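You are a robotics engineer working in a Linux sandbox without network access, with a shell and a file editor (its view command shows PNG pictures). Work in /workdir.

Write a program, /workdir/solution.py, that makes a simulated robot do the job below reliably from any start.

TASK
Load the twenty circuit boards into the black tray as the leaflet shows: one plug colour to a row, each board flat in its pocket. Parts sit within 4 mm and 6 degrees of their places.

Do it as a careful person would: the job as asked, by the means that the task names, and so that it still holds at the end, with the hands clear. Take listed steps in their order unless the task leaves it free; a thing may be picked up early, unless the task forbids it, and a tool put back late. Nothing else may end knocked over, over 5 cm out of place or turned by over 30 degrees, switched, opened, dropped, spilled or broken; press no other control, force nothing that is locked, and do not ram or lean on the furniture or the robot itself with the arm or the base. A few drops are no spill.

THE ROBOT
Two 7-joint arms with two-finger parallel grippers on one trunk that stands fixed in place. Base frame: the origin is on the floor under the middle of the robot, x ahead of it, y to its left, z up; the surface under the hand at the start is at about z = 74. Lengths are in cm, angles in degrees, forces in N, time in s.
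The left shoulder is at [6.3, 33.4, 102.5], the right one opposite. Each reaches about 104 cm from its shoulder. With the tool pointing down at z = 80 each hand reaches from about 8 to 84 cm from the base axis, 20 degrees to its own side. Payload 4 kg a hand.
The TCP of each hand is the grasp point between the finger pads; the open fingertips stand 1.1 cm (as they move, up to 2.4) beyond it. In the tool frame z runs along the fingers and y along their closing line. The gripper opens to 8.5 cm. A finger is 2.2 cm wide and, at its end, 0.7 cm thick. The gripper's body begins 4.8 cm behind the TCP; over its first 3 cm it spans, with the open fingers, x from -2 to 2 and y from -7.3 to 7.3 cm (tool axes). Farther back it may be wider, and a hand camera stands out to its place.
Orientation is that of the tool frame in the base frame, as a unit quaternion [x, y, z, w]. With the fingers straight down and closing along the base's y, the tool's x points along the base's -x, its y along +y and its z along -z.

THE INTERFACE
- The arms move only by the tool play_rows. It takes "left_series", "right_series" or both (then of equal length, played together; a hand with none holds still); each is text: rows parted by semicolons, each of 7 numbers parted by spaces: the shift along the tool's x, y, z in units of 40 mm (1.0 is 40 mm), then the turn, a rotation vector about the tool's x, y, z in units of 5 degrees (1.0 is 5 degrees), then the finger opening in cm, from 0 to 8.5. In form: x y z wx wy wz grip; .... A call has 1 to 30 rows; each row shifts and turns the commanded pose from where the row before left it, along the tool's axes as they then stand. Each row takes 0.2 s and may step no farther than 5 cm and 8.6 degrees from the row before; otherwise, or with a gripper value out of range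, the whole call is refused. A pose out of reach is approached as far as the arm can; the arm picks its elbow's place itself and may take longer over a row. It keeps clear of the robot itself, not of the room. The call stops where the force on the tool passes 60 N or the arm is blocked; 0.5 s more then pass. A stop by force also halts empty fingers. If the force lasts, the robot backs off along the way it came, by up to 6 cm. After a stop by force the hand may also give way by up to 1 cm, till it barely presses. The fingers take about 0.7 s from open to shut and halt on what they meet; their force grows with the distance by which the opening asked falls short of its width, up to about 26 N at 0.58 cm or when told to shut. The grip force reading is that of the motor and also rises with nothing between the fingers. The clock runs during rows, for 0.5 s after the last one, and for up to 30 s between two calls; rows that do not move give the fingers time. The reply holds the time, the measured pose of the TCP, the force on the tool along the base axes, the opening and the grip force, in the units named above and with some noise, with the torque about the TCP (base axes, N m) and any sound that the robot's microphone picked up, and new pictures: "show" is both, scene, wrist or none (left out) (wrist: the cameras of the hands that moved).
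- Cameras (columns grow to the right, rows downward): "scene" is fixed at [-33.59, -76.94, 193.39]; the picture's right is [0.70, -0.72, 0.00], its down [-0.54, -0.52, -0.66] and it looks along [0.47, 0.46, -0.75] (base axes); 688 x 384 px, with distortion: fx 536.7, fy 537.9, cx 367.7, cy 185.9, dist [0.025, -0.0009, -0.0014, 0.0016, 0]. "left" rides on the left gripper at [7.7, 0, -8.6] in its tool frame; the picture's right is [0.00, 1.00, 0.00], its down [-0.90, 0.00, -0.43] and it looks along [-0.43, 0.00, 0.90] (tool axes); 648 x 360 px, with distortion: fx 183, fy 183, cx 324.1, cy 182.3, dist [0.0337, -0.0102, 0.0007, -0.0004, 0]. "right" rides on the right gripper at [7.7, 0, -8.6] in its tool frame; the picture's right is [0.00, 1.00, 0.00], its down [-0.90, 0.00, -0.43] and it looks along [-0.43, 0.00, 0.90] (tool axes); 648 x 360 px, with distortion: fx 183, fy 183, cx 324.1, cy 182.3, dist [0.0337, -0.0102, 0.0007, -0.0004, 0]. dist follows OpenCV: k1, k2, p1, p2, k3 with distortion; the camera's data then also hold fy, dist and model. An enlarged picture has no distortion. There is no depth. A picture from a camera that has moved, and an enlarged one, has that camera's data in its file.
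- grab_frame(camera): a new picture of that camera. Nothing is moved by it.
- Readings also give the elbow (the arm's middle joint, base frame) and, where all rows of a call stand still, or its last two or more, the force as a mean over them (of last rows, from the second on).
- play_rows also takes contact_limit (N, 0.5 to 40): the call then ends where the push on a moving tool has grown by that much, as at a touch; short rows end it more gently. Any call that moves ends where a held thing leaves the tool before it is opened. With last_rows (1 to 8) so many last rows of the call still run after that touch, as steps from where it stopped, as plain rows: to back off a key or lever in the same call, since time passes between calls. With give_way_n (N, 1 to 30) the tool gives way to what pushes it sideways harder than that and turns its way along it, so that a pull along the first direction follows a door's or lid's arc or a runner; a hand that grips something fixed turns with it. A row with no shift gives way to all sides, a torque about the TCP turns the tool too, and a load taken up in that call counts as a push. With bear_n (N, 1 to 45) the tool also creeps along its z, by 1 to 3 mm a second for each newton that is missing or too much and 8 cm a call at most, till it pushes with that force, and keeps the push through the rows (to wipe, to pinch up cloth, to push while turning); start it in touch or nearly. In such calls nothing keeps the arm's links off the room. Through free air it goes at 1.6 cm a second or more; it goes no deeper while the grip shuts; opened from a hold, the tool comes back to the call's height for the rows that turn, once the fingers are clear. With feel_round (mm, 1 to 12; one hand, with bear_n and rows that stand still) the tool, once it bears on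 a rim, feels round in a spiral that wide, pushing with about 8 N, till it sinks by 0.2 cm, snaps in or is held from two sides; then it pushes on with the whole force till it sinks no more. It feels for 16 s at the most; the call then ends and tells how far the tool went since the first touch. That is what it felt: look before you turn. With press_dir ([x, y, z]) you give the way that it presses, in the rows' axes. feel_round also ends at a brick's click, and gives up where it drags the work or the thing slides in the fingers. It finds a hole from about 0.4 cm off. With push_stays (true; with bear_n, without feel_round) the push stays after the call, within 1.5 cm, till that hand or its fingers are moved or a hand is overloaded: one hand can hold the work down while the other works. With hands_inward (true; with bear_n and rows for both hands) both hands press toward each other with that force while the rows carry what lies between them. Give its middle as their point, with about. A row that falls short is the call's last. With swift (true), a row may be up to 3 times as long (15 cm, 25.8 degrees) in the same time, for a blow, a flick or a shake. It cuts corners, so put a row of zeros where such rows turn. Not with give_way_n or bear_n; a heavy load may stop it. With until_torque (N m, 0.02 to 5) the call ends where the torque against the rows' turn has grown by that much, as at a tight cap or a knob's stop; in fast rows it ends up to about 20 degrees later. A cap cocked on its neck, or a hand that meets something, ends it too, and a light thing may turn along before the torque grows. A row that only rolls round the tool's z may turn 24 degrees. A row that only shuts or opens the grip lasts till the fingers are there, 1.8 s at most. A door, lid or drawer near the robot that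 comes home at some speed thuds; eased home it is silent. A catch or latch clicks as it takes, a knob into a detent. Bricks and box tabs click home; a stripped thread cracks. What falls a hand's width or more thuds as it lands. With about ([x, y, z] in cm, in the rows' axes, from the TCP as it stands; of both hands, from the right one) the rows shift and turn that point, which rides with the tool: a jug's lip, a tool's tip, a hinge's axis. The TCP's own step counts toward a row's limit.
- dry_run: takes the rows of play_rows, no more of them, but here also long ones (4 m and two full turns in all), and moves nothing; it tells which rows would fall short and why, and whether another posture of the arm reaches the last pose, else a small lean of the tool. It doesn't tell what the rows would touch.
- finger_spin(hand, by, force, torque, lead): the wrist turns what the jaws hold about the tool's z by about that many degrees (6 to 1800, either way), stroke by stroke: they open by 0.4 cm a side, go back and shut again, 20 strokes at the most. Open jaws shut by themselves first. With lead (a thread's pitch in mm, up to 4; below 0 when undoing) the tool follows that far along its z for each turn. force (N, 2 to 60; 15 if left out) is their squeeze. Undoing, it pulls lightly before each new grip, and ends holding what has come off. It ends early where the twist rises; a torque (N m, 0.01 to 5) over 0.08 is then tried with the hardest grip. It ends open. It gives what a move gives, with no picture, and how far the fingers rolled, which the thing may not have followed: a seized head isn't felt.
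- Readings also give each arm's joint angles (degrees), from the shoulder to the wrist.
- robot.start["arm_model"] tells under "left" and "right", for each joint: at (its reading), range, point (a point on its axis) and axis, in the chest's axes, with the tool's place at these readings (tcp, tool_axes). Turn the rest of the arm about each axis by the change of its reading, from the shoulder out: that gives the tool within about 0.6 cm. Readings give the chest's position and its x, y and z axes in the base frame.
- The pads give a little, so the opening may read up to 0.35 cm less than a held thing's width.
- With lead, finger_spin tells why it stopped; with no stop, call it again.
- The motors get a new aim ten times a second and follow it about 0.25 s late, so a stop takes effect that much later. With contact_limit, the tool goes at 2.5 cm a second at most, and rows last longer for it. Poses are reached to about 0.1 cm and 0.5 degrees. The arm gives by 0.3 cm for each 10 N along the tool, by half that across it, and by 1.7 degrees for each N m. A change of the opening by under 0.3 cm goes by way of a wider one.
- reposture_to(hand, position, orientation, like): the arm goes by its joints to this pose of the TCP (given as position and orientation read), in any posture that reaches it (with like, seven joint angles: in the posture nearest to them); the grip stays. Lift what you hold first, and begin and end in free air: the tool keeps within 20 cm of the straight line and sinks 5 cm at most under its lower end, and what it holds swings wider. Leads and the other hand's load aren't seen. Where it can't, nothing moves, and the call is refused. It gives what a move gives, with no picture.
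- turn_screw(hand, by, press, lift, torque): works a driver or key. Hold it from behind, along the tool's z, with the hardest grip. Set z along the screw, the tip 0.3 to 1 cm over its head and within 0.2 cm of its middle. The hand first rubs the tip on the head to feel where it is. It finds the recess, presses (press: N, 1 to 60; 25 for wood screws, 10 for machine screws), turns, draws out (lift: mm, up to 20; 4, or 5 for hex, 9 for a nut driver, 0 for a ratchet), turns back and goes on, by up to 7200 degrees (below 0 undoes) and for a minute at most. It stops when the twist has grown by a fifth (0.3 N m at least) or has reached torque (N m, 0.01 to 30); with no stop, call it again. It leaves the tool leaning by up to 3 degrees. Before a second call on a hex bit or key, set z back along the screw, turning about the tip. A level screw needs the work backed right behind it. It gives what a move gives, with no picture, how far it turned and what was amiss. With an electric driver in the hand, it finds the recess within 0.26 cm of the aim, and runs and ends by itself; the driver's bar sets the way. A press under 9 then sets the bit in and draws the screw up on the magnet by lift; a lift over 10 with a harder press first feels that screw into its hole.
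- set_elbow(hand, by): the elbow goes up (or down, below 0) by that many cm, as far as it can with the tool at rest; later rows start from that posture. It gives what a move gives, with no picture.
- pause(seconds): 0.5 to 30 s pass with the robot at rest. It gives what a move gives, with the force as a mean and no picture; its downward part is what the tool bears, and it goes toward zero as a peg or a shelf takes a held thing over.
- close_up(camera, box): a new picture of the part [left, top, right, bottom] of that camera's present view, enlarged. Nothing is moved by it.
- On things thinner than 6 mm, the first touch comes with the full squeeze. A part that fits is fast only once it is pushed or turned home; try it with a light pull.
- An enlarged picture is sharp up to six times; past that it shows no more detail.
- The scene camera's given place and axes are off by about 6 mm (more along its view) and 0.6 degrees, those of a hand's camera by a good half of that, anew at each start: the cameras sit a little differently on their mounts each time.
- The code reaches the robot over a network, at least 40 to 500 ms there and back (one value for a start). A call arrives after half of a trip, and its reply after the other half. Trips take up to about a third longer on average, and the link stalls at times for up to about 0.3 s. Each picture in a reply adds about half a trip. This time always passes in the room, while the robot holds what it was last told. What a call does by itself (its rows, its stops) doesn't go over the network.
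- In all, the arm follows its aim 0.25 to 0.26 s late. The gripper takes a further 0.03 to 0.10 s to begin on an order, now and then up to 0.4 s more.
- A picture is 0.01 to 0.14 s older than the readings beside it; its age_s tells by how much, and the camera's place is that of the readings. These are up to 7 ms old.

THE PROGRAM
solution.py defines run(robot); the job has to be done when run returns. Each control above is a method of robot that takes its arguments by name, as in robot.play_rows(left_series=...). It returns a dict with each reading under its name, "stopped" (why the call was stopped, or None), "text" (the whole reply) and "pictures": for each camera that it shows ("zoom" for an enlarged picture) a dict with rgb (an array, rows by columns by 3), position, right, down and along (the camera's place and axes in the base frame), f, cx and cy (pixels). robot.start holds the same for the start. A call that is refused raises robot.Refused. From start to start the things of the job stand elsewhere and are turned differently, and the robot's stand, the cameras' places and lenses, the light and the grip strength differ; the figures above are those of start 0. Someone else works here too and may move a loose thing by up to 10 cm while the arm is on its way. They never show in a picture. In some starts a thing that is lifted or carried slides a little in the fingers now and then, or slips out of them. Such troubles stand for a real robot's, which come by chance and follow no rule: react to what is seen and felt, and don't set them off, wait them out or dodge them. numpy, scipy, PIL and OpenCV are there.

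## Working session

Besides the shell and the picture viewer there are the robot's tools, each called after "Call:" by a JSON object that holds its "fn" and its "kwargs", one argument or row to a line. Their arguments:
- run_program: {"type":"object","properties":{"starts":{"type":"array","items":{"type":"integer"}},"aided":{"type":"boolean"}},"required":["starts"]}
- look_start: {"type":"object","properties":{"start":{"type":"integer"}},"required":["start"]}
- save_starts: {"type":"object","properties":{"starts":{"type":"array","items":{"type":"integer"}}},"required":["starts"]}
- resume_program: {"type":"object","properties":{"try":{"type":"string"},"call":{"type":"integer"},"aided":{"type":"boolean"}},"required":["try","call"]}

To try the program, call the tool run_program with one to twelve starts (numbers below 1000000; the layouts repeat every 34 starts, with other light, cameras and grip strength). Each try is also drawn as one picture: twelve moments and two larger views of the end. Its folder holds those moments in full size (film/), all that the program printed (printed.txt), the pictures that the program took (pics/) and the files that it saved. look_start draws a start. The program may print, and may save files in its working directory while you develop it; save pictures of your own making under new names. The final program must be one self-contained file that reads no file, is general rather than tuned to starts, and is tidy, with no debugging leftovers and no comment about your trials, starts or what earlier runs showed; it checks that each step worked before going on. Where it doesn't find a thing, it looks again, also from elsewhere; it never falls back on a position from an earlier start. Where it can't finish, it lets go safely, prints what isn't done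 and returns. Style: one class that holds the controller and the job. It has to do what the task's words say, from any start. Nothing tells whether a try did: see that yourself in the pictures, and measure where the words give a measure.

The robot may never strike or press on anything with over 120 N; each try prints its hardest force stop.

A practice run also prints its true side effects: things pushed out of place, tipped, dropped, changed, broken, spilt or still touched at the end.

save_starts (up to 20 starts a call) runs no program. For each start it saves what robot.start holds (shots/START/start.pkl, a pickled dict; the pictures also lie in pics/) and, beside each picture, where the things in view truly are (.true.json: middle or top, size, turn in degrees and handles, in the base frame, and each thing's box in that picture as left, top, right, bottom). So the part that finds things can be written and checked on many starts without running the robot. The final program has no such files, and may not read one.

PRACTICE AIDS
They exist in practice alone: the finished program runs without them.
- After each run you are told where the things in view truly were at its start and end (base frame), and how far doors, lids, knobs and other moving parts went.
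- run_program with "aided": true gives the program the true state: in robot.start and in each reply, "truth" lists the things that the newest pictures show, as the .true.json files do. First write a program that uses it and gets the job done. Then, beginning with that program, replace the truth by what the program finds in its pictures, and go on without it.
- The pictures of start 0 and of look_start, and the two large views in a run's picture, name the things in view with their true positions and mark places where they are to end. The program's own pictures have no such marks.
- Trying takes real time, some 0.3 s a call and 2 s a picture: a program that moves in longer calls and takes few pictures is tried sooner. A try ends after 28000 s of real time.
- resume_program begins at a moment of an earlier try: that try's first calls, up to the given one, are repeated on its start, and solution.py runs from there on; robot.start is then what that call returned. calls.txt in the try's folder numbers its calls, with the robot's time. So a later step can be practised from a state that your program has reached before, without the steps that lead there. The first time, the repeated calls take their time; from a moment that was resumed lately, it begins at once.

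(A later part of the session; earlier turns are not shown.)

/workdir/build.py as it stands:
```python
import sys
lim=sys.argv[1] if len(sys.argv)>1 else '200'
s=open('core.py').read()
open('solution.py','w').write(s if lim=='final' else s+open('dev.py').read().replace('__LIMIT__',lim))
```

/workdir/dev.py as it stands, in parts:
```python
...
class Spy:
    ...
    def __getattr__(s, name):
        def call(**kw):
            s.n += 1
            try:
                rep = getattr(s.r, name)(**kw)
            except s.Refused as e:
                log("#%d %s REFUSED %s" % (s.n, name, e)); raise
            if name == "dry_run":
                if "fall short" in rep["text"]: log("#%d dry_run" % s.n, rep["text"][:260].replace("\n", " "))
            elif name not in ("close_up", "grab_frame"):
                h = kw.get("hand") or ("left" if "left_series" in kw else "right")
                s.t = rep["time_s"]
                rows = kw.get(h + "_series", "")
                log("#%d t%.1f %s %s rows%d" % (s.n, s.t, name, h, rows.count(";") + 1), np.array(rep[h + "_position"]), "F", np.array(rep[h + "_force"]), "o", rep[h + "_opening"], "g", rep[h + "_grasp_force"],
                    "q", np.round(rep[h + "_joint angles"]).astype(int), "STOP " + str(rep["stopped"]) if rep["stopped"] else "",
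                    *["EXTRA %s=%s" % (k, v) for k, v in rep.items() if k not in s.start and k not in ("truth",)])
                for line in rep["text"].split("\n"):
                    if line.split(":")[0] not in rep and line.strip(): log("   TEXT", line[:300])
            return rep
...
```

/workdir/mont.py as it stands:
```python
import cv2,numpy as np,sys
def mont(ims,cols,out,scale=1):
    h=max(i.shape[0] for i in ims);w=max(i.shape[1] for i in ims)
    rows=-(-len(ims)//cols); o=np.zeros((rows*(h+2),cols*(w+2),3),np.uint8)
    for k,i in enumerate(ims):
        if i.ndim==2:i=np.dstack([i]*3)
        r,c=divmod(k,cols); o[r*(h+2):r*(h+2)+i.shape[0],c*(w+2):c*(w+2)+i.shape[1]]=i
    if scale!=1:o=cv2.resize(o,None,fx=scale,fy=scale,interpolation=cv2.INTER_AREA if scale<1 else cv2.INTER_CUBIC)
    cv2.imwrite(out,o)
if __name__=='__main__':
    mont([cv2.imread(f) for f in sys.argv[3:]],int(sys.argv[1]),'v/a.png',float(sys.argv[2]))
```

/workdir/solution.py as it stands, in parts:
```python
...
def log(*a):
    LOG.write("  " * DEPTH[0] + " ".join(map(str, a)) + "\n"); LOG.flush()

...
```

View /workdir/runs/008_start0/film.png

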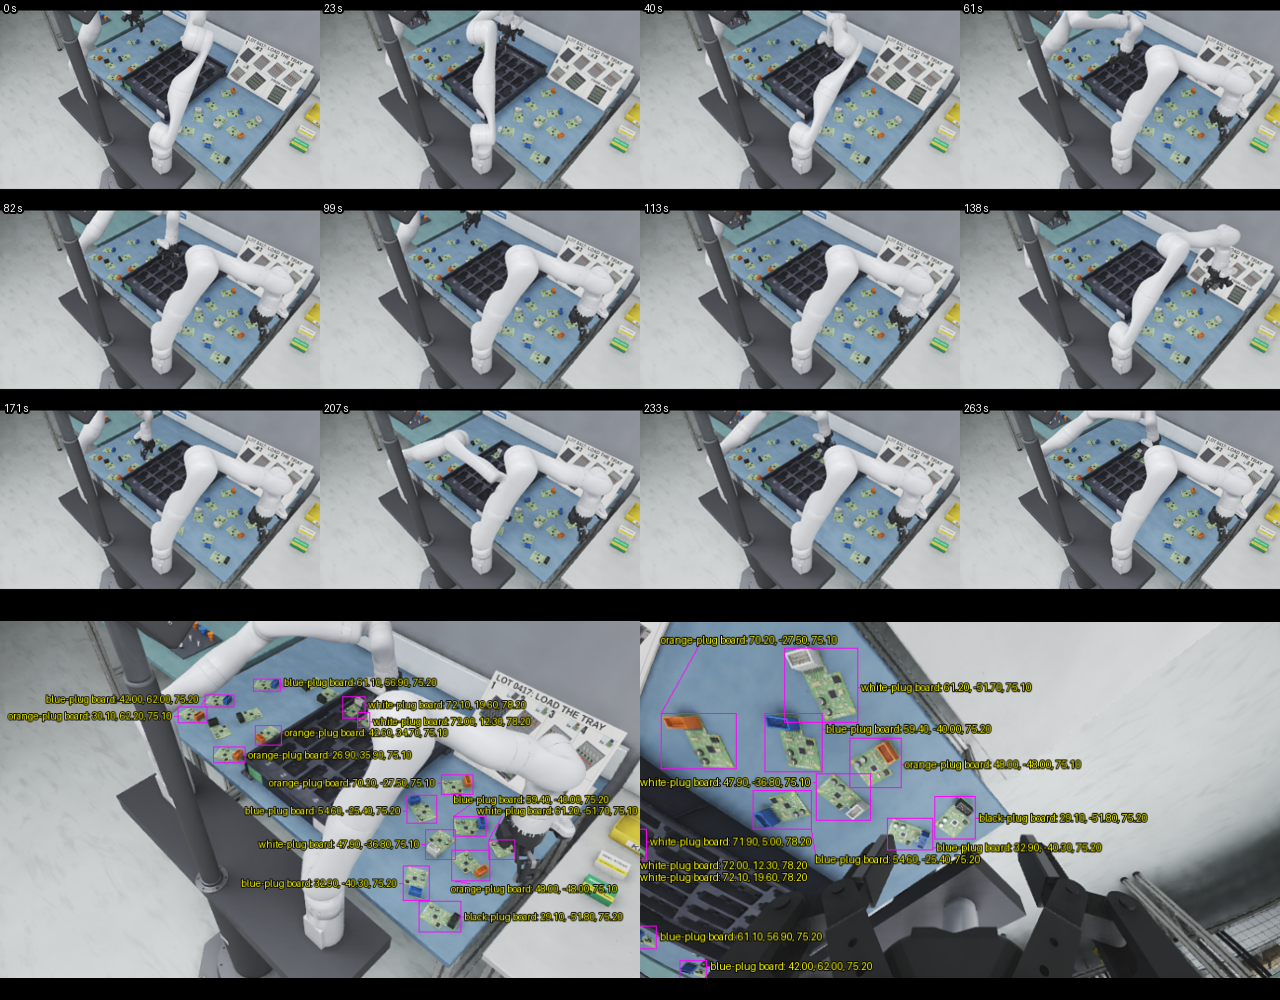

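```bash
cd /workdir && sed -i 's/if k not in s.start and k not in ("truth",)/if k not in s.start and "joints allow" not in k and "mean force" not in k and k != "truth"/' dev.py && python3 build.py 200
```

```text
(no output)
```

Call:
{"fn": "run_program", "kwargs": {
  "starts": [0,3,4,8]
}}

```text
start 0: the program ran to its end; ended at 906 s after 553 calls; force stops 0; side effects: none; picture: runs/009_start0/film.png
truly, at the start (base frame, cm): white-plug board middle [61.2, -51.7, 75.1], turned -118.0 degrees; white-plug board middle [43.1, -25.7, 75.1], turned -58.0 degrees; white-plug board middle [29.7, -27.4, 75.1], turned 30.0 degrees; white-plug board middle [56.3, 32.4, 75.1], turned 106.0 degrees; white-plug board middle [47.9, -36.8, 75.1], turned 88.0 degrees; orange-plug board middle [70.2, -27.5, 75.1], turned -132.0 degrees; orange-plug board middle [26.9, 35.9, 75.1], turned -163.0 degrees; orange-plug board middle [42.6, 34.7, 75.1], turned 91.0 degrees; orange-plug board middle [30.1, 62.2, 75.1], turned -176.0 degrees; orange-plug board middle [48.0, -48.0, 75.1], turned 166.0 degrees; blue-plug board middle [42.0, 62.0, 75.2], turned -158.0 degrees; blue-plug board middle [54.6, -25.4, 75.2], turned -25.0 degrees; blue-plug board middle [61.1, 56.9, 75.2], turned -156.0 degrees; blue-plug board middle [59.4, -40.0, 75.2], turned -138.0 degrees; blue-plug board middle [32.9, -40.3, 75.2], turned 115.0 degrees; black-plug board middle [29.1, -51.8, 75.2], turned -171.0 degrees
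truly, at the end (base frame, cm): white-plug board middle [61.2, -51.7, 75.1], turned -118.0 degrees; white-plug board middle [71.9, 4.9, 78.2], turned -90.0 degrees; white-plug board middle [71.9, 12.4, 78.2], turned -90.0 degrees; white-plug board middle [71.9, 19.7, 78.2], turned -90.0 degrees; white-plug board middle [72.1, -9.6, 78.2], turned -90.0 degrees; orange-plug board middle [60.6, -2.3, 78.2], turned -90.0 degrees; orange-plug board middle [60.7, 19.8, 78.2], turned -89.0 degrees; orange-plug board middle [60.8, 5.0, 78.2], turned -90.0 degrees; orange-plug board middle [60.7, 12.3, 78.2], turned -90.0 degrees; orange-plug board middle [60.8, -9.8, 78.2], turned -90.0 degrees; blue-plug board middle [49.6, 19.7, 78.3], turned -90.0 degrees; blue-plug board middle [49.5, -2.4, 78.3], turned -90.0 degrees; blue-plug board middle [49.5, 12.3, 78.3], turned -90.0 degrees; blue-plug board middle [49.6, 5.1, 78.3], turned -90.0 degrees; blue-plug board middle [49.6, -9.6, 78.3], turned -90.0 degrees; black-plug board middle [38.4, -9.9, 78.3], turned -90.0 degrees
Not done: boards missing from their row: 1 white.
picks 23 calls 553 pics 146 sim 906 real 899 cpu 32

start 3: the program ran to its end; ended at 798 s after 562 calls; force stops 0; side effects: none; picture: runs/009_start3/film.png
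truly, at the start (base frame, cm): white-plug board middle [64.0, -45.7, 75.1], turned 178.0 degrees; white-plug board middle [49.9, -20.8, 75.1], turned -158.0 degrees; white-plug board middle [39.0, -20.4, 75.1], turned -31.0 degrees; white-plug board middle [73.0, 38.5, 75.1], turned 102.0 degrees; white-plug board middle [54.0, -39.5, 75.1], turned 80.0 degrees; orange-plug board middle [74.4, -45.7, 75.1], turned 26.0 degrees; orange-plug board middle [40.6, 38.1, 75.1], turned 152.0 degrees; orange-plug board middle [54.9, 37.2, 75.1], turned 87.0 degrees; orange-plug board middle [39.9, 62.4, 75.1], turned 139.0 degrees; orange-plug board middle [51.6, -50.8, 75.1], turned -170.0 degrees; blue-plug board middle [52.3, 69.7, 75.2], turned 78.0 degrees; blue-plug board middle [73.5, -19.8, 75.2], turned 55.0 degrees; blue-plug board middle [78.7, 67.2, 75.2], turned -42.0 degrees; blue-plug board middle [68.3, -32.7, 75.2], turned -110.0 degrees; blue-plug board middle [38.8, -35.2, 75.2], turned -62.0 degrees; black-plug board middle [40.2, -47.4, 75.2], turned -114.0 degrees
truly, at the end (base frame, cm): white-plug board middle [64.0, -45.7, 75.1], turned 178.0 degrees; white-plug board middle [81.8, 10.1, 78.2], turned -90.0 degrees; white-plug board middle [81.9, 24.7, 78.2], turned -90.0 degrees; white-plug board middle [81.8, 17.4, 78.2], turned -90.0 degrees; white-plug board middle [82.0, -4.8, 78.2], turned -90.0 degrees; orange-plug board middle [70.8, 2.6, 78.2], turned -90.0 degrees; orange-plug board middle [70.6, 17.3, 78.2], turned -90.0 degrees; orange-plug board middle [70.8, 10.0, 78.2], turned -89.0 degrees; orange-plug board middle [70.6, 24.7, 78.2], turned -90.0 degrees; orange-plug board middle [70.9, -4.7, 78.2], turned -90.0 degrees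; blue-plug board middle [59.4, 24.7, 78.3], turned -90.0 degrees; blue-plug board middle [59.6, 10.0, 78.3], turned -90.0 degrees; blue-plug board middle [59.4, 17.4, 78.3], turned -90.0 degrees; blue-plug board middle [59.5, 2.6, 78.3], turned -90.0 degrees; blue-plug board middle [59.6, -4.6, 78.3], turned -91.0 degrees; black-plug board middle [48.4, -4.7, 78.3], turned -90.0 degrees
Not done: boards missing from their row: 1 white.
picks 24 calls 562 pics 154 sim 797 real 799 cpu 37

start 4: the program ran to its end; ended at 1119 s after 638 calls; force stops 0; side effects: none; picture: runs/009_start4/film.png
truly, at the start (base frame, cm): white-plug board middle [76.1, -54.4, 75.1], turned 85.0 degrees; white-plug board middle [67.0, -29.8, 75.1], turned 17.0 degrees; white-plug board middle [48.3, -31.4, 75.1], turned -138.0 degrees; white-plug board middle [96.1, 28.8, 75.1], turned 21.0 degrees; white-plug board middle [50.7, -57.6, 75.1], turned 94.0 degrees; orange-plug board middle [80.6, -30.2, 75.1], turned 21.0 degrees; orange-plug board middle [50.7, 32.0, 75.1], turned 94.0 degrees; orange-plug board middle [79.7, 27.2, 75.1], turned 82.0 degrees; orange-plug board middle [38.0, 56.1, 75.1], turned -64.0 degrees; orange-plug board middle [39.1, -57.9, 75.1], turned 4.0 degrees; blue-plug board middle [52.5, 55.0, 75.2], turned 7.0 degrees; blue-plug board middle [79.1, -43.5, 75.2], turned -148.0 degrees; blue-plug board middle [64.7, 28.3, 75.2], turned 78.0 degrees; blue-plug board middle [66.9, -42.0, 75.2], turned 171.0 degrees; blue-plug board middle [53.9, -45.0, 75.2], turned 86.0 degrees; black-plug board middle [63.7, -63.0, 75.2], turned 92.0 degrees
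truly, at the end (base frame, cm): white-plug board middle [82.0, 14.8, 78.2], turned -91.0 degrees; white-plug board middle [67.0, -29.8, 75.1], turned 17.0 degrees; white-plug board middle [81.8, -7.3, 78.2], turned -90.0 degrees; white-plug board middle [81.9, -14.6, 78.2], turned -90.0 degrees; white-plug board middle [50.7, -57.6, 75.1], turned 94.0 degrees; orange-plug board middle [70.8, -7.3, 78.2], turned -91.0 degrees; orange-plug board middle [70.7, 7.5, 78.2], turned -90.0 degrees; orange-plug board middle [70.8, 0.0, 78.2], turned -90.0 degrees; orange-plug board middle [70.6, 14.6, 78.2], turned -90.0 degrees; orange-plug board middle [70.7, -14.7, 78.2], turned -90.0 degrees; blue-plug board middle [59.6, 14.6, 78.3], turned -91.0 degrees; blue-plug board middle [59.4, 0.0, 78.3], turned -90.0 degrees; blue-plug board middle [59.5, 7.3, 78.3], turned -90.0 degrees; blue-plug board middle [59.6, -7.4, 78.3], turned -90.0 degrees; blue-plug board middle [59.5, -14.8, 78.3], turned -90.0 degrees; black-plug board middle [48.2, -14.8, 78.3], turned -90.0 degrees
Not done: boards missing from their row: 2 white.
picks 28 calls 638 pics 166 sim 1119 real 1100 cpu 40

start 8: the program ran to its end; ended at 681 s after 486 calls; force stops 0; side effects: none; picture: runs/009_start8/film.png
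truly, at the start (base frame, cm): white-plug board middle [68.1, -42.1, 75.1], turned 137.0 degrees; white-plug board middle [40.4, -16.2, 75.1], turned -18.0 degrees; white-plug board middle [29.4, -15.4, 75.1], turned -102.0 degrees; white-plug board middle [66.1, 45.8, 75.1], turned -63.0 degrees; white-plug board middle [52.1, -14.9, 75.1], turned -29.0 degrees; orange-plug board middle [72.7, -21.2, 75.1], turned -79.0 degrees; orange-plug board middle [33.8, 43.2, 75.1], turned -104.0 degrees; orange-plug board middle [50.1, 44.4, 75.1], turned -151.0 degrees; orange-plug board middle [30.3, 73.8, 75.1], turned 24.0 degrees; orange-plug board middle [41.8, -41.9, 75.1], turned 129.0 degrees; blue-plug board middle [43.7, 73.3, 75.2], turned -98.0 degrees; blue-plug board middle [62.2, -14.3, 75.2], turned 175.0 degrees; blue-plug board middle [68.3, 72.7, 75.2], turned 65.0 degrees; blue-plug board middle [59.6, -29.9, 75.2], turned -31.0 degrees; blue-plug board middle [43.9, -29.4, 75.2], turned -142.0 degrees; black-plug board middle [29.2, -41.3, 75.2], turned -145.0 degrees
truly, at the end (base frame, cm): white-plug board middle [68.1, -42.1, 75.1], turned 137.0 degrees; white-plug board middle [72.0, 15.2, 78.2], turned -90.0 degrees; white-plug board middle [72.1, 22.4, 78.2], turned -90.0 degrees; white-plug board middle [72.1, 29.6, 78.2], turned -90.0 degrees; white-plug board middle [72.0, 7.7, 78.2], turned -90.0 degrees; orange-plug board middle [60.9, 7.6, 78.2], turned -90.0 degrees; orange-plug board middle [41.0, 40.2, 75.1], turned -101.0 degrees; orange-plug board middle [60.8, 22.6, 78.2], turned -90.0 degrees; orange-plug board middle [60.9, 29.7, 78.2], turned -90.0 degrees; orange-plug board middle [60.9, 0.1, 78.2], turned -90.0 degrees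; blue-plug board middle [49.6, 29.7, 78.3], turned -90.0 degrees; blue-plug board middle [49.6, 7.6, 78.3], turned -90.0 degrees; blue-plug board middle [49.6, 22.2, 78.3], turned -89.0 degrees; blue-plug board middle [49.5, 0.2, 78.3], turned -90.0 degrees; blue-plug board middle [43.9, -29.4, 75.2], turned -142.0 degrees; black-plug board middle [38.4, 0.2, 78.3], turned -90.0 degrees
Not done: boards missing from their row: 1 white, 3 orange, 2 blue, 4 black.
picks 22 calls 486 pics 129 sim 680 real 674 cpu 33
```

```bash
cd /workdir && cat > odd.py <<'E'
import sys,re
for d in sys.argv[1:]:
    L=open(d+'/log.txt').read().split('\n');print('==',d,'boards',sum(l.strip().startswith('board <') for l in L))
    for i,l in enumerate(L):
        if re.search(r'False|STOP|REFUSED|EXTRA|TEXT|=reposture|set_elbow|^ *search_around|cinf|Traceback|pick leg.*pk=None>$',l) and not re.search(r'^ *travel',l): print(i+1,l.strip()[:200])
E
python3 odd.py runs/009_start0 runs/009_start3 | head -120
```

```text
== runs/009_start0 boards 20
204 =measure_held False
214 =pick False
456 =pick False
702 =pick False
716 =pick False
809 #318 t528.5 set_elbow right rows1 [52.5  -8.89 85.31] F [-0.7  0.  -0.4] o 3.47 g 25.5 q [ 15  36 -28 106  51  36 104]
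== runs/009_start3 boards 20
239 pick leg<c4.1 <white P(73.10 38.50 74.03 y-168.0 t0.0) pk=None> left g34(side1 lean0 var0) -> P(43.66 -1.33 78.53 y60.0 t0.0) pk=None>
265 #123 t180.2 play_rows left rows27 [48.    4.1  86.58] F [-1.5 -2.1  0.5] o 0.64 g 0.0 q [ 23  39 -19  88  14  56 -29] STOP stopped in row 22 (left hand): the held thing left the tool; the commanded po
266 =travel False
273 =measure False <white P(47.88 0.49 82.96 y73.3 t0.3) pk=None>
274 search_around left [47.88  0.49 82.96]
469 =pick False
1013 #390 t573.5 play_rows right rows19 [ 68.94 -17.19  86.58] F [-0.2  1.1  0. ] o 2.32 g 0.1 q [ 15  65  13  31 -16  93 -26] STOP stopped in row 10 (right hand): the held thing left the tool; the command
1014 =travel False
1152 =pick False
1184 #449 t655.4 play_rows left rows23 [38.71 47.07 86.52] F [-0.1  0.2 -0.2] o 2.26 g 0.1 q [-25  22   4 117  -9  42 -64] STOP stopped in row 7 (left hand): the held thing left the tool; the commanded pos
1185 =travel False
```

```bash
cd /workdir && sed -n 178,216p runs/009_start0/log.txt | cut -c1-200; grep -n "board <" runs/009_start0/log.txt; grep -n "^end\|^load_row" runs/009_start0/log.txt; grep "^end" runs/009_start{3,4}/log.txt | grep None
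```

```text
load_row white
  plan <white P(29.74 -27.42 73.90 y120.0 t0.0) pk=None>
  =plan leg<c0.5 <white P(29.74 -27.42 73.90 y120.0 t0.0) pk=None> left g9(side0 lean-10 var0) -> P(71.91 19.76 76.90 y0.1 t0.0) pk=0> 
  pick leg<c0.5 <white P(29.74 -27.42 73.90 y120.0 t0.0) pk=None> left g9(side0 lean-10 var0) -> P(71.91 19.76 76.90 y0.1 t0.0) pk=0>
    park right
      travel right T(38.16 -60.01 99.90 y140.0 t0.0)
        #94 t157.6 play_rows right rows16 [ 38.32 -60.23  99.85] F [-0.5 -0.1 -0.3] o 8.5 g 0.1 q [-47  18  -9  94   3  68  -2] 
      =travel True 
    =park None 
    travel left T(27.34 -25.16 81.51 y120.0 t10.0)
      #96 t164.6 play_rows left rows30 [ 27.15 -25.    81.38] F [ 1.  -0.1 -0.1] o 8.52 g 0.2 q [ 62  64 -21  46  17  82 -17] 
    =travel True 
    measure left <white P(29.74 -27.42 73.90 y120.0 t0.0) pk=None>
      patches view27 53
      patches view27 53
    =measure True <white P(29.70 -27.34 73.90 y120.5 t0.0) pk=None>
    settle left T(27.28 -25.10 79.31 y120.5 t10.0) [[0.00,0.00,2.00]] 0.15
      #98 t166.8 play_rows left rows4 [ 27.23 -25.25  79.45] F [-0.6 -0.6 -0.4] o 4.89 g 0.1 q [ 62  66 -20  46  17  80 -18] 
      #99 t167.8 play_rows left rows1 [ 27.37 -25.13  79.27] F [-0.6  0.5 -0.2] o 4.89 g 0.1 q [ 62  66 -21  46  16  81 -17] 
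    =settle True 
    feel_to left T(27.28 -25.10 77.51 y120.5 t10.0)
      #100 t169.8 play_rows left rows6 [ 27.19 -25.09  77.49] F [ 0.4 -0.1  0.9] o 4.89 g 0.1 q [ 62  67 -20  47  17  78 -18] 
    =feel_to True 
    #101 t171.4 play_rows left rows2 [ 27.2  -25.1   77.54] F [ 0.  -0.5  0.7] o 3.46 g 26.0 q [ 62  67 -20  48  17  78 -18] 
    #102 t173.0 play_rows left rows4 [ 27.29 -25.06  80.59] F [-0.3 -0.4  0.5] o 2.34 g 0.1 q [ 62  65 -20  46  16  81 -17] 
    measure_held
    =measure_held False 
    release
      #103 t174.4 play_rows left rows2 [ 27.3  -25.06  80.57] F [-0.5 -0.7 -0.8] o 4.1 g 0.0 q [ 62  65 -20  46  16  81 -17] 
      #104 t175.9 play_rows left rows4 [ 27.32 -24.98  85.12] F [0.4 0.5 0.5] o 4.1 g 0.0 q [ 62  62 -23  44  17  86 -18] 
      #105 t177.5 play_rows left rows2 [ 27.28 -24.9   85.06] F [ 0.  -1.4  0.2] o 8.51 g 0.0 q [ 62  62 -23  44  17  86 -18] 
      measure left <white P(29.78 -27.31 76.96 y120.5 t0.1) pk=None>
        patches view28 55
        patches view28 55
      =measure True <white P(29.72 -26.76 73.89 y118.6 t0.0) pk=None>
    =release None 
  =pick False 
  plan <white P(56.42 32.50 73.90 y-162.0 t0.0) pk=None>
  =plan leg<c0.9 <white P(56.42 32.50 73.90 y-162.0 t0.0) pk=None> left g34(side1 lean0 var0) -> P(71.91 19.76 76.90 y0.1 t0.0) pk=0> 
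151:  board <black P(44.82 47.69 73.90 y162.0 t0.0) pk=None> 0.81
152:  board <orange P(42.54 34.80 73.90 y180.0 t0.0) pk=None> 0.77
153:  board <white P(56.42 32.50 73.90 y-162.0 t0.0) pk=None> 0.75
154:  board <orange P(26.84 36.08 73.90 y-72.0 t0.0) pk=None> 0.64
155:  board <black P(32.64 49.12 73.90 y72.0 t0.0) pk=None> 0.63
156:  board <black P(74.15 45.16 73.90 y174.0 t0.0) pk=None> 0.79
157:  board <black P(72.95 35.83 73.90 y-174.0 t0.0) pk=None> 0.76
158:  board <blue P(60.99 56.94 73.90 y-66.0 t0.0) pk=None> 0.73
159:  board <blue P(41.99 62.14 73.90 y-66.0 t0.0) pk=None> 0.75
160:  board <orange P(30.11 62.21 73.90 y-84.0 t0.0) pk=None> 0.58
161:  board <blue P(54.79 -25.34 73.90 y66.0 t0.0) pk=None> 0.82
162:  board <white P(43.13 -25.80 73.90 y30.0 t0.0) pk=None> 0.73
163:  board <white P(48.14 -36.80 73.90 y180.0 t0.0) pk=None> 0.70
164:  board <white P(29.74 -27.42 73.90 y120.0 t0.0) pk=None> 0.53
165:  board <orange P(70.33 -27.47 73.90 y-42.0 t0.0) pk=None> 0.79
166:  board <blue P(59.41 -39.99 73.90 y-48.0 t0.0) pk=None> 0.64
167:  board <white P(61.33 -51.80 73.90 y-30.0 t0.0) pk=None> 0.73
168:  board <blue P(32.96 -40.40 73.90 y-150.0 t0.0) pk=None> 0.67
169:  board <orange P(48.01 -48.17 73.90 y-102.0 t0.0) pk=None> 0.75
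170:  board <black P(29.28 -51.77 73.90 y-78.0 t0.0) pk=None> 0.57
178:load_row white
458:load_row orange
778:load_row blue
1069:load_row black
1468:end <black P(61.28 -51.77 73.91 y-27.8 t0.0) pk=None> 
1469:end <white P(71.86 19.84 76.97 y-0.0 t0.0) pk=0> [-0.05  0.08  0.07 -0.   -0.   -0.15]
1470:end <white P(71.95 12.47 76.94 y0.5 t0.0) pk=1> [ 0.03  0.07  0.04 -0.    0.    0.33]
1471:end <white P(71.92 4.93 76.91 y0.4 t0.0) pk=2> [-0.02 -0.1   0.01 -0.    0.01  0.3 ]
1472:end <white P(72.18 -9.57 76.91 y0.5 t0.0) pk=4> [ 0.2   0.11  0.   -0.    0.01  0.36]
1473:end <orange P(60.88 -9.85 76.91 y-0.1 t0.0) pk=9> [ 0.1  -0.14  0.    0.    0.01 -0.24]
1474:end <orange P(60.72 -2.31 76.91 y0.5 t0.0) pk=8> [-0.05  0.04  0.01 -0.    0.02  0.31]
1475:end <orange P(60.72 19.90 76.97 y1.2 t0.0) pk=5> [ 0.01  0.17  0.06 -0.   -0.01  1.08]
1476:end <orange P(60.75 12.41 76.95 y0.5 t0.0) pk=6> [ 0.03  0.04  0.04  0.   -0.    0.38]
1477:end <orange P(60.89 5.08 76.91 y0.7 t0.0) pk=7> [0.15 0.07 0.01 0.   0.01 0.58]
1478:end <blue P(49.63 -9.58 76.91 y0.0 t0.0) pk=14> [ 0.05  0.16  0.    0.    0.01 -0.11]
1479:end <blue P(49.56 -2.35 76.91 y0.4 t0.0) pk=13> [-0.01  0.02  0.    0.    0.01  0.21]
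1480:end <blue P(49.63 5.15 76.91 y0.1 t0.0) pk=12> [ 0.08  0.17  0.    0.    0.01 -0.08]
1481:end <blue P(49.63 19.87 76.95 y0.2 t0.0) pk=10> [ 0.12  0.16  0.05 -0.   -0.01  0.07]
1482:end <blue P(49.56 12.40 76.91 y-0.1 t0.0) pk=11> [ 0.04  0.06  0.01  0.01 -0.   -0.28]
1483:end <black P(38.20 19.72 76.95 y0.3 t0.0) pk=15> [-0.11  0.05  0.05  0.01 -0.01  0.17]
1484:end <black P(38.39 12.37 76.91 y0.6 t0.0) pk=16> [ 0.07  0.05  0.    0.01 -0.    0.44]
1485:end <black P(38.35 4.91 76.91 y0.1 t0.0) pk=17> [ 0.01 -0.04  0.   -0.    0.01 -0.02]
1486:end <black P(38.55 -2.40 76.91 y0.7 t0.0) pk=18> [0.19 0.   0.   0.01 0.01 0.59]
1487:end <black P(38.50 -9.86 76.91 y-0.2 t0.0) pk=19> [ 0.12 -0.09  0.    0.02 -0.01 -0.33]
runs/009_start3/log.txt:end <white P(63.98 -45.68 74.03 y-92.1 t0.0) pk=None> 
runs/009_start4/log.txt:end <black P(67.01 -29.72 73.95 y107.0 t0.0) pk=None> 
runs/009_start4/log.txt:end <white P(50.72 -57.58 73.94 y-176.0 t0.0) pk=None> 
```

```bash
cd /workdir && python3 odd.py runs/009_start4 runs/009_start8 | head -120
```

```text
== runs/009_start4 boards 20
44 #27 t55.4 set_elbow right rows1 [65.85 -9.13 93.25] F [0.  0.1 0.3] o 8.5 g 0.0 q [  6  40 -25  77  16  47 144]
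196 =pick False
199 pick leg<c5.4 <white P(96.06 28.86 73.94 y114.0 t0.0) pk=None> left g42(side1 lean40 var0) -> P(43.35 11.32 78.44 y0.0 t0.0) pk=None>
226 #110 t207.7 set_elbow left rows1 [46.83 13.34 85.44] F [-0.1  0.6  0.6] o 1.81 g 30.0 q [-14  38 -19 113 -48  40 129]
285 #132 t246.3 play_rows right rows21 [63.67  6.1  86.78] F [ 1.7 -1.1  1.5] o 2.31 g 0.0 q [ 31  51 -22  69  45  51 112] STOP stopped in row 11 (right hand): the held thing left the tool; the commanded 
286 =travel False
293 =measure False <white P(60.87 5.08 83.07 y-0.4 t0.5) pk=None>
294 search_around right [60.87  5.08 83.07]
437 =pick False
450 =pick False
453 pick leg<c3.8 <white P(76.12 -54.43 73.94 y174.0 t0.0) pk=None> right g12(side0 lean5 var0) -> P(44.06 -4.10 78.44 y90.0 t0.0) pk=None>
683 pick leg<c4.2 <orange P(79.72 27.17 73.94 y174.0 t0.0) pk=None> left g34(side1 lean0 var0) -> P(44.06 -11.46 78.44 y90.0 t0.0) pk=None>
858 pick leg<c3.6 <orange P(80.66 -30.34 73.94 y114.0 t0.0) pk=None> right g36(side1 lean10 var0) -> P(44.67 -10.41 78.44 y-150.0 t0.0) pk=None>
985 =pick False
1520 =pick False
== runs/009_start8 boards 20
77 #47 t71.3 set_elbow left rows1 [54.89 24.02 93.1 ] F [-0.2  0.8  0.2] o 8.51 g 0.0 q [-20  25 -36 107  18  34 140]
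200 =pick False
446 =pick False
652 #262 t364.3 play_rows left rows19 [59.04 29.15 86.97] F [ 0.8 -4.  -0.8] o 0.65 g 0.1 q [ 11  41  23  84 -28  63 -65] STOP stopped in row 14 (left hand): the held thing left the tool; the commanded po
653 =travel False
1025 =pick False
1038 =pick False
1112 =pick False
1142 #437 t628.5 play_rows left rows23 [52.02 29.81 86.68] F [ 0.2 -0.3  0.7] o 2.3 g 0.0 q [-20  35 -38 104  32  47 129] STOP stopped in row 17 (left hand): the held thing left the tool; the commanded pos
1143 =travel False
```

```bash
cd /workdir && grep -n "63.98 -45\|P(64.* -45" runs/009_start3/log.txt | cut -c1-170; grep -n "P(50.* -57" runs/009_start4/log.txt | cut -c1-170; grep -n "board <\|^end\|^load_row\|tray P" runs/009_start8/log.txt | cut -c1-150;  sed -n '645,668p;1138,1160p' runs/009_start8/log.txt | cut -c1-330
```

```text
167:  board <white P(64.09 -45.76 74.03 y-96.0 t0.0) pk=None> 0.77
457:  plan <white P(64.09 -45.76 74.03 y-96.0 t0.0) pk=None>
458:  =plan leg<c1.3 <white P(64.09 -45.76 74.03 y-96.0 t0.0) pk=None> right g3(side0 lean-40 var0) -> P(81.86 2.68 77.03 y0.0 t0.0) pk=3> 
459:  pick leg<c1.3 <white P(64.09 -45.76 74.03 y-96.0 t0.0) pk=None> right g3(side0 lean-40 var0) -> P(81.86 2.68 77.03 y0.0 t0.0) pk=3>
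465:    measure right <white P(64.09 -45.76 74.03 y-96.0 t0.0) pk=None>
468:    =measure True <black P(64.00 -45.71 74.04 y-92.1 t0.0) pk=None>
1140:  plan <black P(64.00 -45.71 74.04 y-92.1 t0.0) pk=None>
1141:  =plan leg<c0.0 <black P(64.00 -45.71 74.04 y-92.1 t0.0) pk=None> right g11(side0 lean0 var0) -> P(48.26 2.66 77.03 y0.0 t0.0) pk=18> 
1142:  pick leg<c0.0 <black P(64.00 -45.71 74.04 y-92.1 t0.0) pk=None> right g11(side0 lean0 var0) -> P(48.26 2.66 77.03 y0.0 t0.0) pk=18>
1148:    measure right <black P(64.00 -45.71 74.04 y-92.1 t0.0) pk=None>
1151:    =measure True <white P(63.98 -45.68 74.03 y-92.1 t0.0) pk=None>
1530:end <white P(63.98 -45.68 74.03 y-92.1 t0.0) pk=None> 
171:  board <white P(50.72 -57.57 73.94 y-174.0 t0.0) pk=None> 0.76
425:  plan <white P(50.72 -57.57 73.94 y-174.0 t0.0) pk=None>
426:  =plan leg<c1.2 <white P(50.72 -57.57 73.94 y-174.0 t0.0) pk=None> right g4(side0 lean-35 var0) -> P(81.91 0.01 76.94 y0.0 t0.0) pk=2> 
427:  pick leg<c1.2 <white P(50.72 -57.57 73.94 y-174.0 t0.0) pk=None> right g4(side0 lean-35 var0) -> P(81.91 0.01 76.94 y0.0 t0.0) pk=2>
433:    measure right <white P(50.72 -57.57 73.94 y-174.0 t0.0) pk=None>
436:    =measure True <black P(50.66 -57.56 73.96 y-176.0 t0.0) pk=None>
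1505:  plan <black P(50.66 -57.56 73.96 y-176.0 t0.0) pk=None>
1506:  =plan leg<c0.1 <black P(50.66 -57.56 73.96 y-176.0 t0.0) pk=None> right g11(side0 lean0 var0) -> P(48.32 -14.73 76.94 y0.0 t0.0) pk=19> 
1507:  pick leg<c0.1 <black P(50.66 -57.56 73.96 y-176.0 t0.0) pk=None> right g11(side0 lean0 var0) -> P(48.32 -14.73 76.94 y0.0 t0.0) pk=19>
1516:    measure right <black P(50.66 -57.56 73.96 y-176.0 t0.0) pk=None>
1519:    =measure True <white P(50.72 -57.58 73.94 y-176.0 t0.0) pk=None>
1690:end <white P(50.72 -57.58 73.94 y-176.0 t0.0) pk=None> 
152:  board <orange P(50.10 44.25 74.15 y-60.0 t0.0) pk=None> 0.79
153:  board <black P(49.71 61.26 74.15 y-174.0 t0.0) pk=None> 0.77
154:  board <orange P(33.67 43.10 74.15 y-12.0 t0.0) pk=None> 0.57
155:  board <black P(33.69 57.76 74.15 y-42.0 t0.0) pk=None> 0.71
156:  board <black P(69.50 59.82 74.15 y60.0 t0.0) pk=None> 0.81
157:  board <white P(66.16 45.68 74.15 y24.0 t0.0) pk=None> 0.78
158:  board <black P(81.10 47.63 74.15 y-90.0 t0.0) pk=None> 0.78
159:  board <blue P(68.44 72.68 74.15 y156.0 t0.0) pk=None> 0.80
160:  board <blue P(43.69 73.26 74.15 y-6.0 t0.0) pk=None> 0.77
161:  board <white P(30.25 73.69 74.15 y114.0 t0.0) pk=None> 0.53
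162:  board <white P(52.30 -14.78 74.15 y60.0 t0.0) pk=None> 0.82
163:  board <white P(40.40 -16.25 74.15 y72.0 t0.0) pk=None> 0.78
164:  board <white P(29.47 -15.30 74.15 y-12.0 t0.0) pk=None> 0.60
165:  board <orange P(72.87 -21.24 74.15 y12.0 t0.0) pk=None> 0.80
166:  board <blue P(62.33 -14.36 74.15 y-96.0 t0.0) pk=None> 0.72
167:  board <black P(44.04 -29.46 74.15 y-54.0 t0.0) pk=None> 0.60
168:  board <white P(68.23 -42.16 74.15 y-132.0 t0.0) pk=None> 0.76
169:  board <blue P(59.70 -29.78 74.15 y60.0 t0.0) pk=None> 0.69
170:  board <orange P(41.81 -41.91 74.15 y-144.0 t0.0) pk=None> 0.75
171:  board <black P(29.24 -41.26 74.15 y-54.0 t0.0) pk=None> 0.60
172:  tray P(55.10 15.03 78.65 y-0.1 t0.0) [array([ 0.53,  0.07, -0.92,  0.09,  0.14, -0.05]), array([ 0.12, -0.2 ,  0.2 , -0.2 , -0.03,  0.54])] [P(8
187:load_row white
448:load_row orange
722:load_row blue
956:load_row black
1305:end <white P(49.52 61.21 74.15 y-174.8 t0.0) pk=None> 
1306:end <blue P(43.97 -29.31 74.15 y-52.4 t0.0) pk=None> 
1307:end <white P(68.11 -42.10 74.14 y-132.8 t0.0) pk=None> 
1308:end <white P(71.97 29.69 77.15 y-0.1 t0.0) pk=0> [ 0.05 -0.05 -0.   -0.    0.   -0.05]
1309:end <white P(71.94 22.41 77.21 y0.1 t0.0) pk=1> [ 0.03  0.03  0.07 -0.01  0.01  0.18]
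1310:end <white P(71.85 15.17 77.22 y-0.2 t0.0) pk=2> [-0.06  0.16  0.07  0.    0.   -0.11]
1311:end <white P(71.87 7.59 77.15 y0.1 t0.0) pk=3> [-0.02 -0.06  0.   -0.    0.02  0.18]
1312:end <orange P(60.76 -0.02 77.15 y-0.1 t0.0) pk=9> [ 0.07 -0.33  0.   -0.01  0.03 -0.01]
1313:end <orange P(60.75 7.51 77.15 y-0.3 t0.0) pk=8> [ 0.06 -0.15  0.   -0.    0.02 -0.26]
1314:end <blue P(49.36 0.08 77.15 y0.0 t0.0) pk=14> [-0.13 -0.24  0.   -0.01  0.02  0.1 ]
1315:end <blue P(49.52 7.53 77.15 y-0.4 t0.0) pk=13> [ 0.02 -0.15  0.   -0.    0.01 -0.31]
1316:end <black P(38.27 0.08 77.15 y-0.0 t0.0) pk=19> [-0.01 -0.25  0.    0.01  0.01  0.01]
1317:end <blue P(49.50 22.17 77.15 y0.7 t0.0) pk=11> [-0.01 -0.22  0.    0.    0.    0.73]
      patches view66 47
    =measure_held True P(33.69 43.31 77.01 y-14.3 t0.1) dgrip [-0.1   0.04  0.03  0.02  0.08  0.03]
  =pick True 
  deliver leg<c0.5 <orange P(33.70 43.15 74.15 y-14.3 t0.0) pk=None> left g78(side3 lean-10 var0) -> P(60.71 22.39 77.15 y-0.1 t0.0) pk=6>
    park right
    =park None 
    travel left T(64.20 23.52 85.44 y-90.1 t10.0)
      #262 t364.3 play_rows left rows19 [59.04 29.15 86.97] F [ 0.8 -4.  -0.8] o 0.65 g 0.1 q [ 11  41  23  84 -28  63 -65] STOP stopped in row 14 (left hand): the held thing left the tool; the commanded pose is now the measured one EXTRA stopped in row 14 (left hand)=the held thing left the tool; the commanded pose is now the m
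    =travel False 
    release
      #263 t365.7 play_rows left rows2 [58.92 29.66 86.99] F [-0.3  0.8 -0.1] o 2.41 g 0.0 q [ 11  41  23  84 -28  62 -65] 
      #264 t367.1 play_rows left rows4 [58.87 29.61 91.57] F [0.4 1.2 1.2] o 2.41 g 0.0 q [ 12  38  24  80 -26  68 -68] 
      #265 t368.7 play_rows left rows2 [58.91 29.61 91.5 ] F [-0.4 -0.1  0.5] o 8.52 g 0.0 q [ 12  38  24  81 -26  68 -68] 
      measure left <orange P(55.46 28.21 83.21 y-3.5 t0.4) pk=None>
        patches view67 0
        patches view67 26
        patches view67 26
      =measure True <orange P(60.78 29.63 77.15 y0.4 t0.0) pk=5> seat [ 0.06 -0.12 -0.    0.01 -0.    0.44]
    =release None 
  =deliver None 
  plan <orange P(50.10 44.25 74.15 y-60.0 t0.0) pk=None>
  =plan leg<c0.3 <orange P(50.10 44.25 74.15 y-60.0 t0.0) pk=None> left g9(side0 lean-10 var0) -> P(60.71 22.39 77.15 y-0.1 t0.0) pk=6> 
  pick leg<c0.3 <orange P(50.10 44.25 74.15 y-60.0 t0.0) pk=None> left g9(side0 lean-10 var0) -> P(60.71 22.39 77.15 y-0.1 t0.0) pk=6>
    park right
  deliver leg<c0.4 <black P(69.41 59.73 74.15 y61.2 t0.0) pk=None> left g10(side0 lean-5 var0) -> P(38.31 22.41 77.15 y-0.1 t0.0) pk=16>
    park right
    =park None 
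    travel left T(41.72 23.35 85.29 y0.5 t5.2)
      #437 t628.5 play_rows left rows23 [52.02 29.81 86.68] F [ 0.2 -0.3  0.7] o 2.3 g 0.0 q [-20  35 -38 104  32  47 129] STOP stopped in row 17 (left hand): the held thing left the tool; the commanded pose is now the measured one EXTRA stopped in row 17 (left hand)=the held thing left the tool; the commanded pose is now the me
    =travel False 
    release
      #438 t629.7 play_rows left rows2 [52.06 29.91 86.64] F [ 0.1  0.3 -0.1] o 4.11 g 0.0 q [-20  35 -38 103  32  47 129] 
      #439 t631.1 play_rows left rows4 [52.04 29.92 91.12] F [-0.4  0.   0.4] o 4.11 g 0.0 q [-22  32 -41 100  29  54 133] 
      #440 t632.5 play_rows left rows2 [52.04 29.92 91.09] F [ 0.   0.  -0.2] o 8.52 g 0.1 q [-22  32 -41 100  29  54 133] 
      measure left <black P(49.05 27.93 83.01 y16.8 t0.4) pk=None>
        patches view108 0
        patches view108 52
        patches view108 52
      =measure True <blue P(49.61 29.67 77.21 y-0.2 t0.0) pk=10> seat [ 0.09 -0.08  0.06  0.   -0.01 -0.17]
    =release None 
  =deliver None 
  plan <black P(81.10 47.63 74.15 y-90.0 t0.0) pk=None>
  =plan leg<c0.5 <black P(81.10 47.63 74.15 y-90.0 t0.0) pk=None> left g83(side3 lean15 var0) -> P(38.31 22.41 77.15 y-0.1 t0.0) pk=16> 
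  pick leg<c0.5 <black P(81.10 47.63 74.15 y-90.0 t0.0) pk=None> left g83(side3 lean15 var0) -> P(38.31 22.41 77.15 y-0.1 t0.0) pk=16>
    park right
    =park None 
    travel left T(81.66 44.23 81.91 y180.0 t15.0)
```

```bash
cd /workdir && cat > sv.py <<'E'
import sys,pickle,cv2,numpy as np
from types import SimpleNamespace
from mont import mont
def load(d):
    D=pickle.load(open(d+'/dev.pkl','rb'));return D
def view(D,n):
    p=D['views'][n];rgb=np.float32(cv2.imdecode(p['jpg'],1)[...,::-1])
    return SimpleNamespace(n=n,rgb=rgb,grey=rgb.mean(2),**{k:v for k,v in p.items() if k!='jpg'})
if __name__=='__main__':
    ims=[];cols=int(sys.argv[1]);H=int(sys.argv[2])
    for a in sys.argv[3:]:
        if not a[0].isdigit(): D=load(a);continue
        r=list(map(int,a.split('-')))
        for n in range(r[0],r[-1]+1):
            im=cv2.imdecode(D['views'][n]['jpg'],1);s=min(H/im.shape[0],1.4*H/im.shape[1]);im=cv2.resize(im,None,fx=s,fy=s,interpolation=cv2.INTER_AREA)
            cv2.putText(im,str(n),(3,16),0,.55,(0,255,255),1);ims.append(im)
    mont(ims,cols,'v/a.png')
E
python3 sv.py 4 260 runs/009_start8 67 108 runs/009_start3 $(grep -A12 "STOP stopped" runs/009_start3/log.txt | grep -o "view[0-9]*" | uniq | cut -c5- ) runs/009_start4 $(grep -A18 "STOP stopped" runs/009_start4/log.txt | grep -o "view[0-9]*" | uniq | cut -c5-) $(sed -n 434p runs/009_start4/log.txt | grep -o "view[0-9]*" | cut -c5-); ls runs/009_start8/film | tail -3; du -sh runs/009_start8; df -h . | tail -1
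```

```text
09_462s.png
10_576s.png
11_681s.png
48M	runs/009_start8
/dev/vda        252G  1.9G   80G   3% /
```

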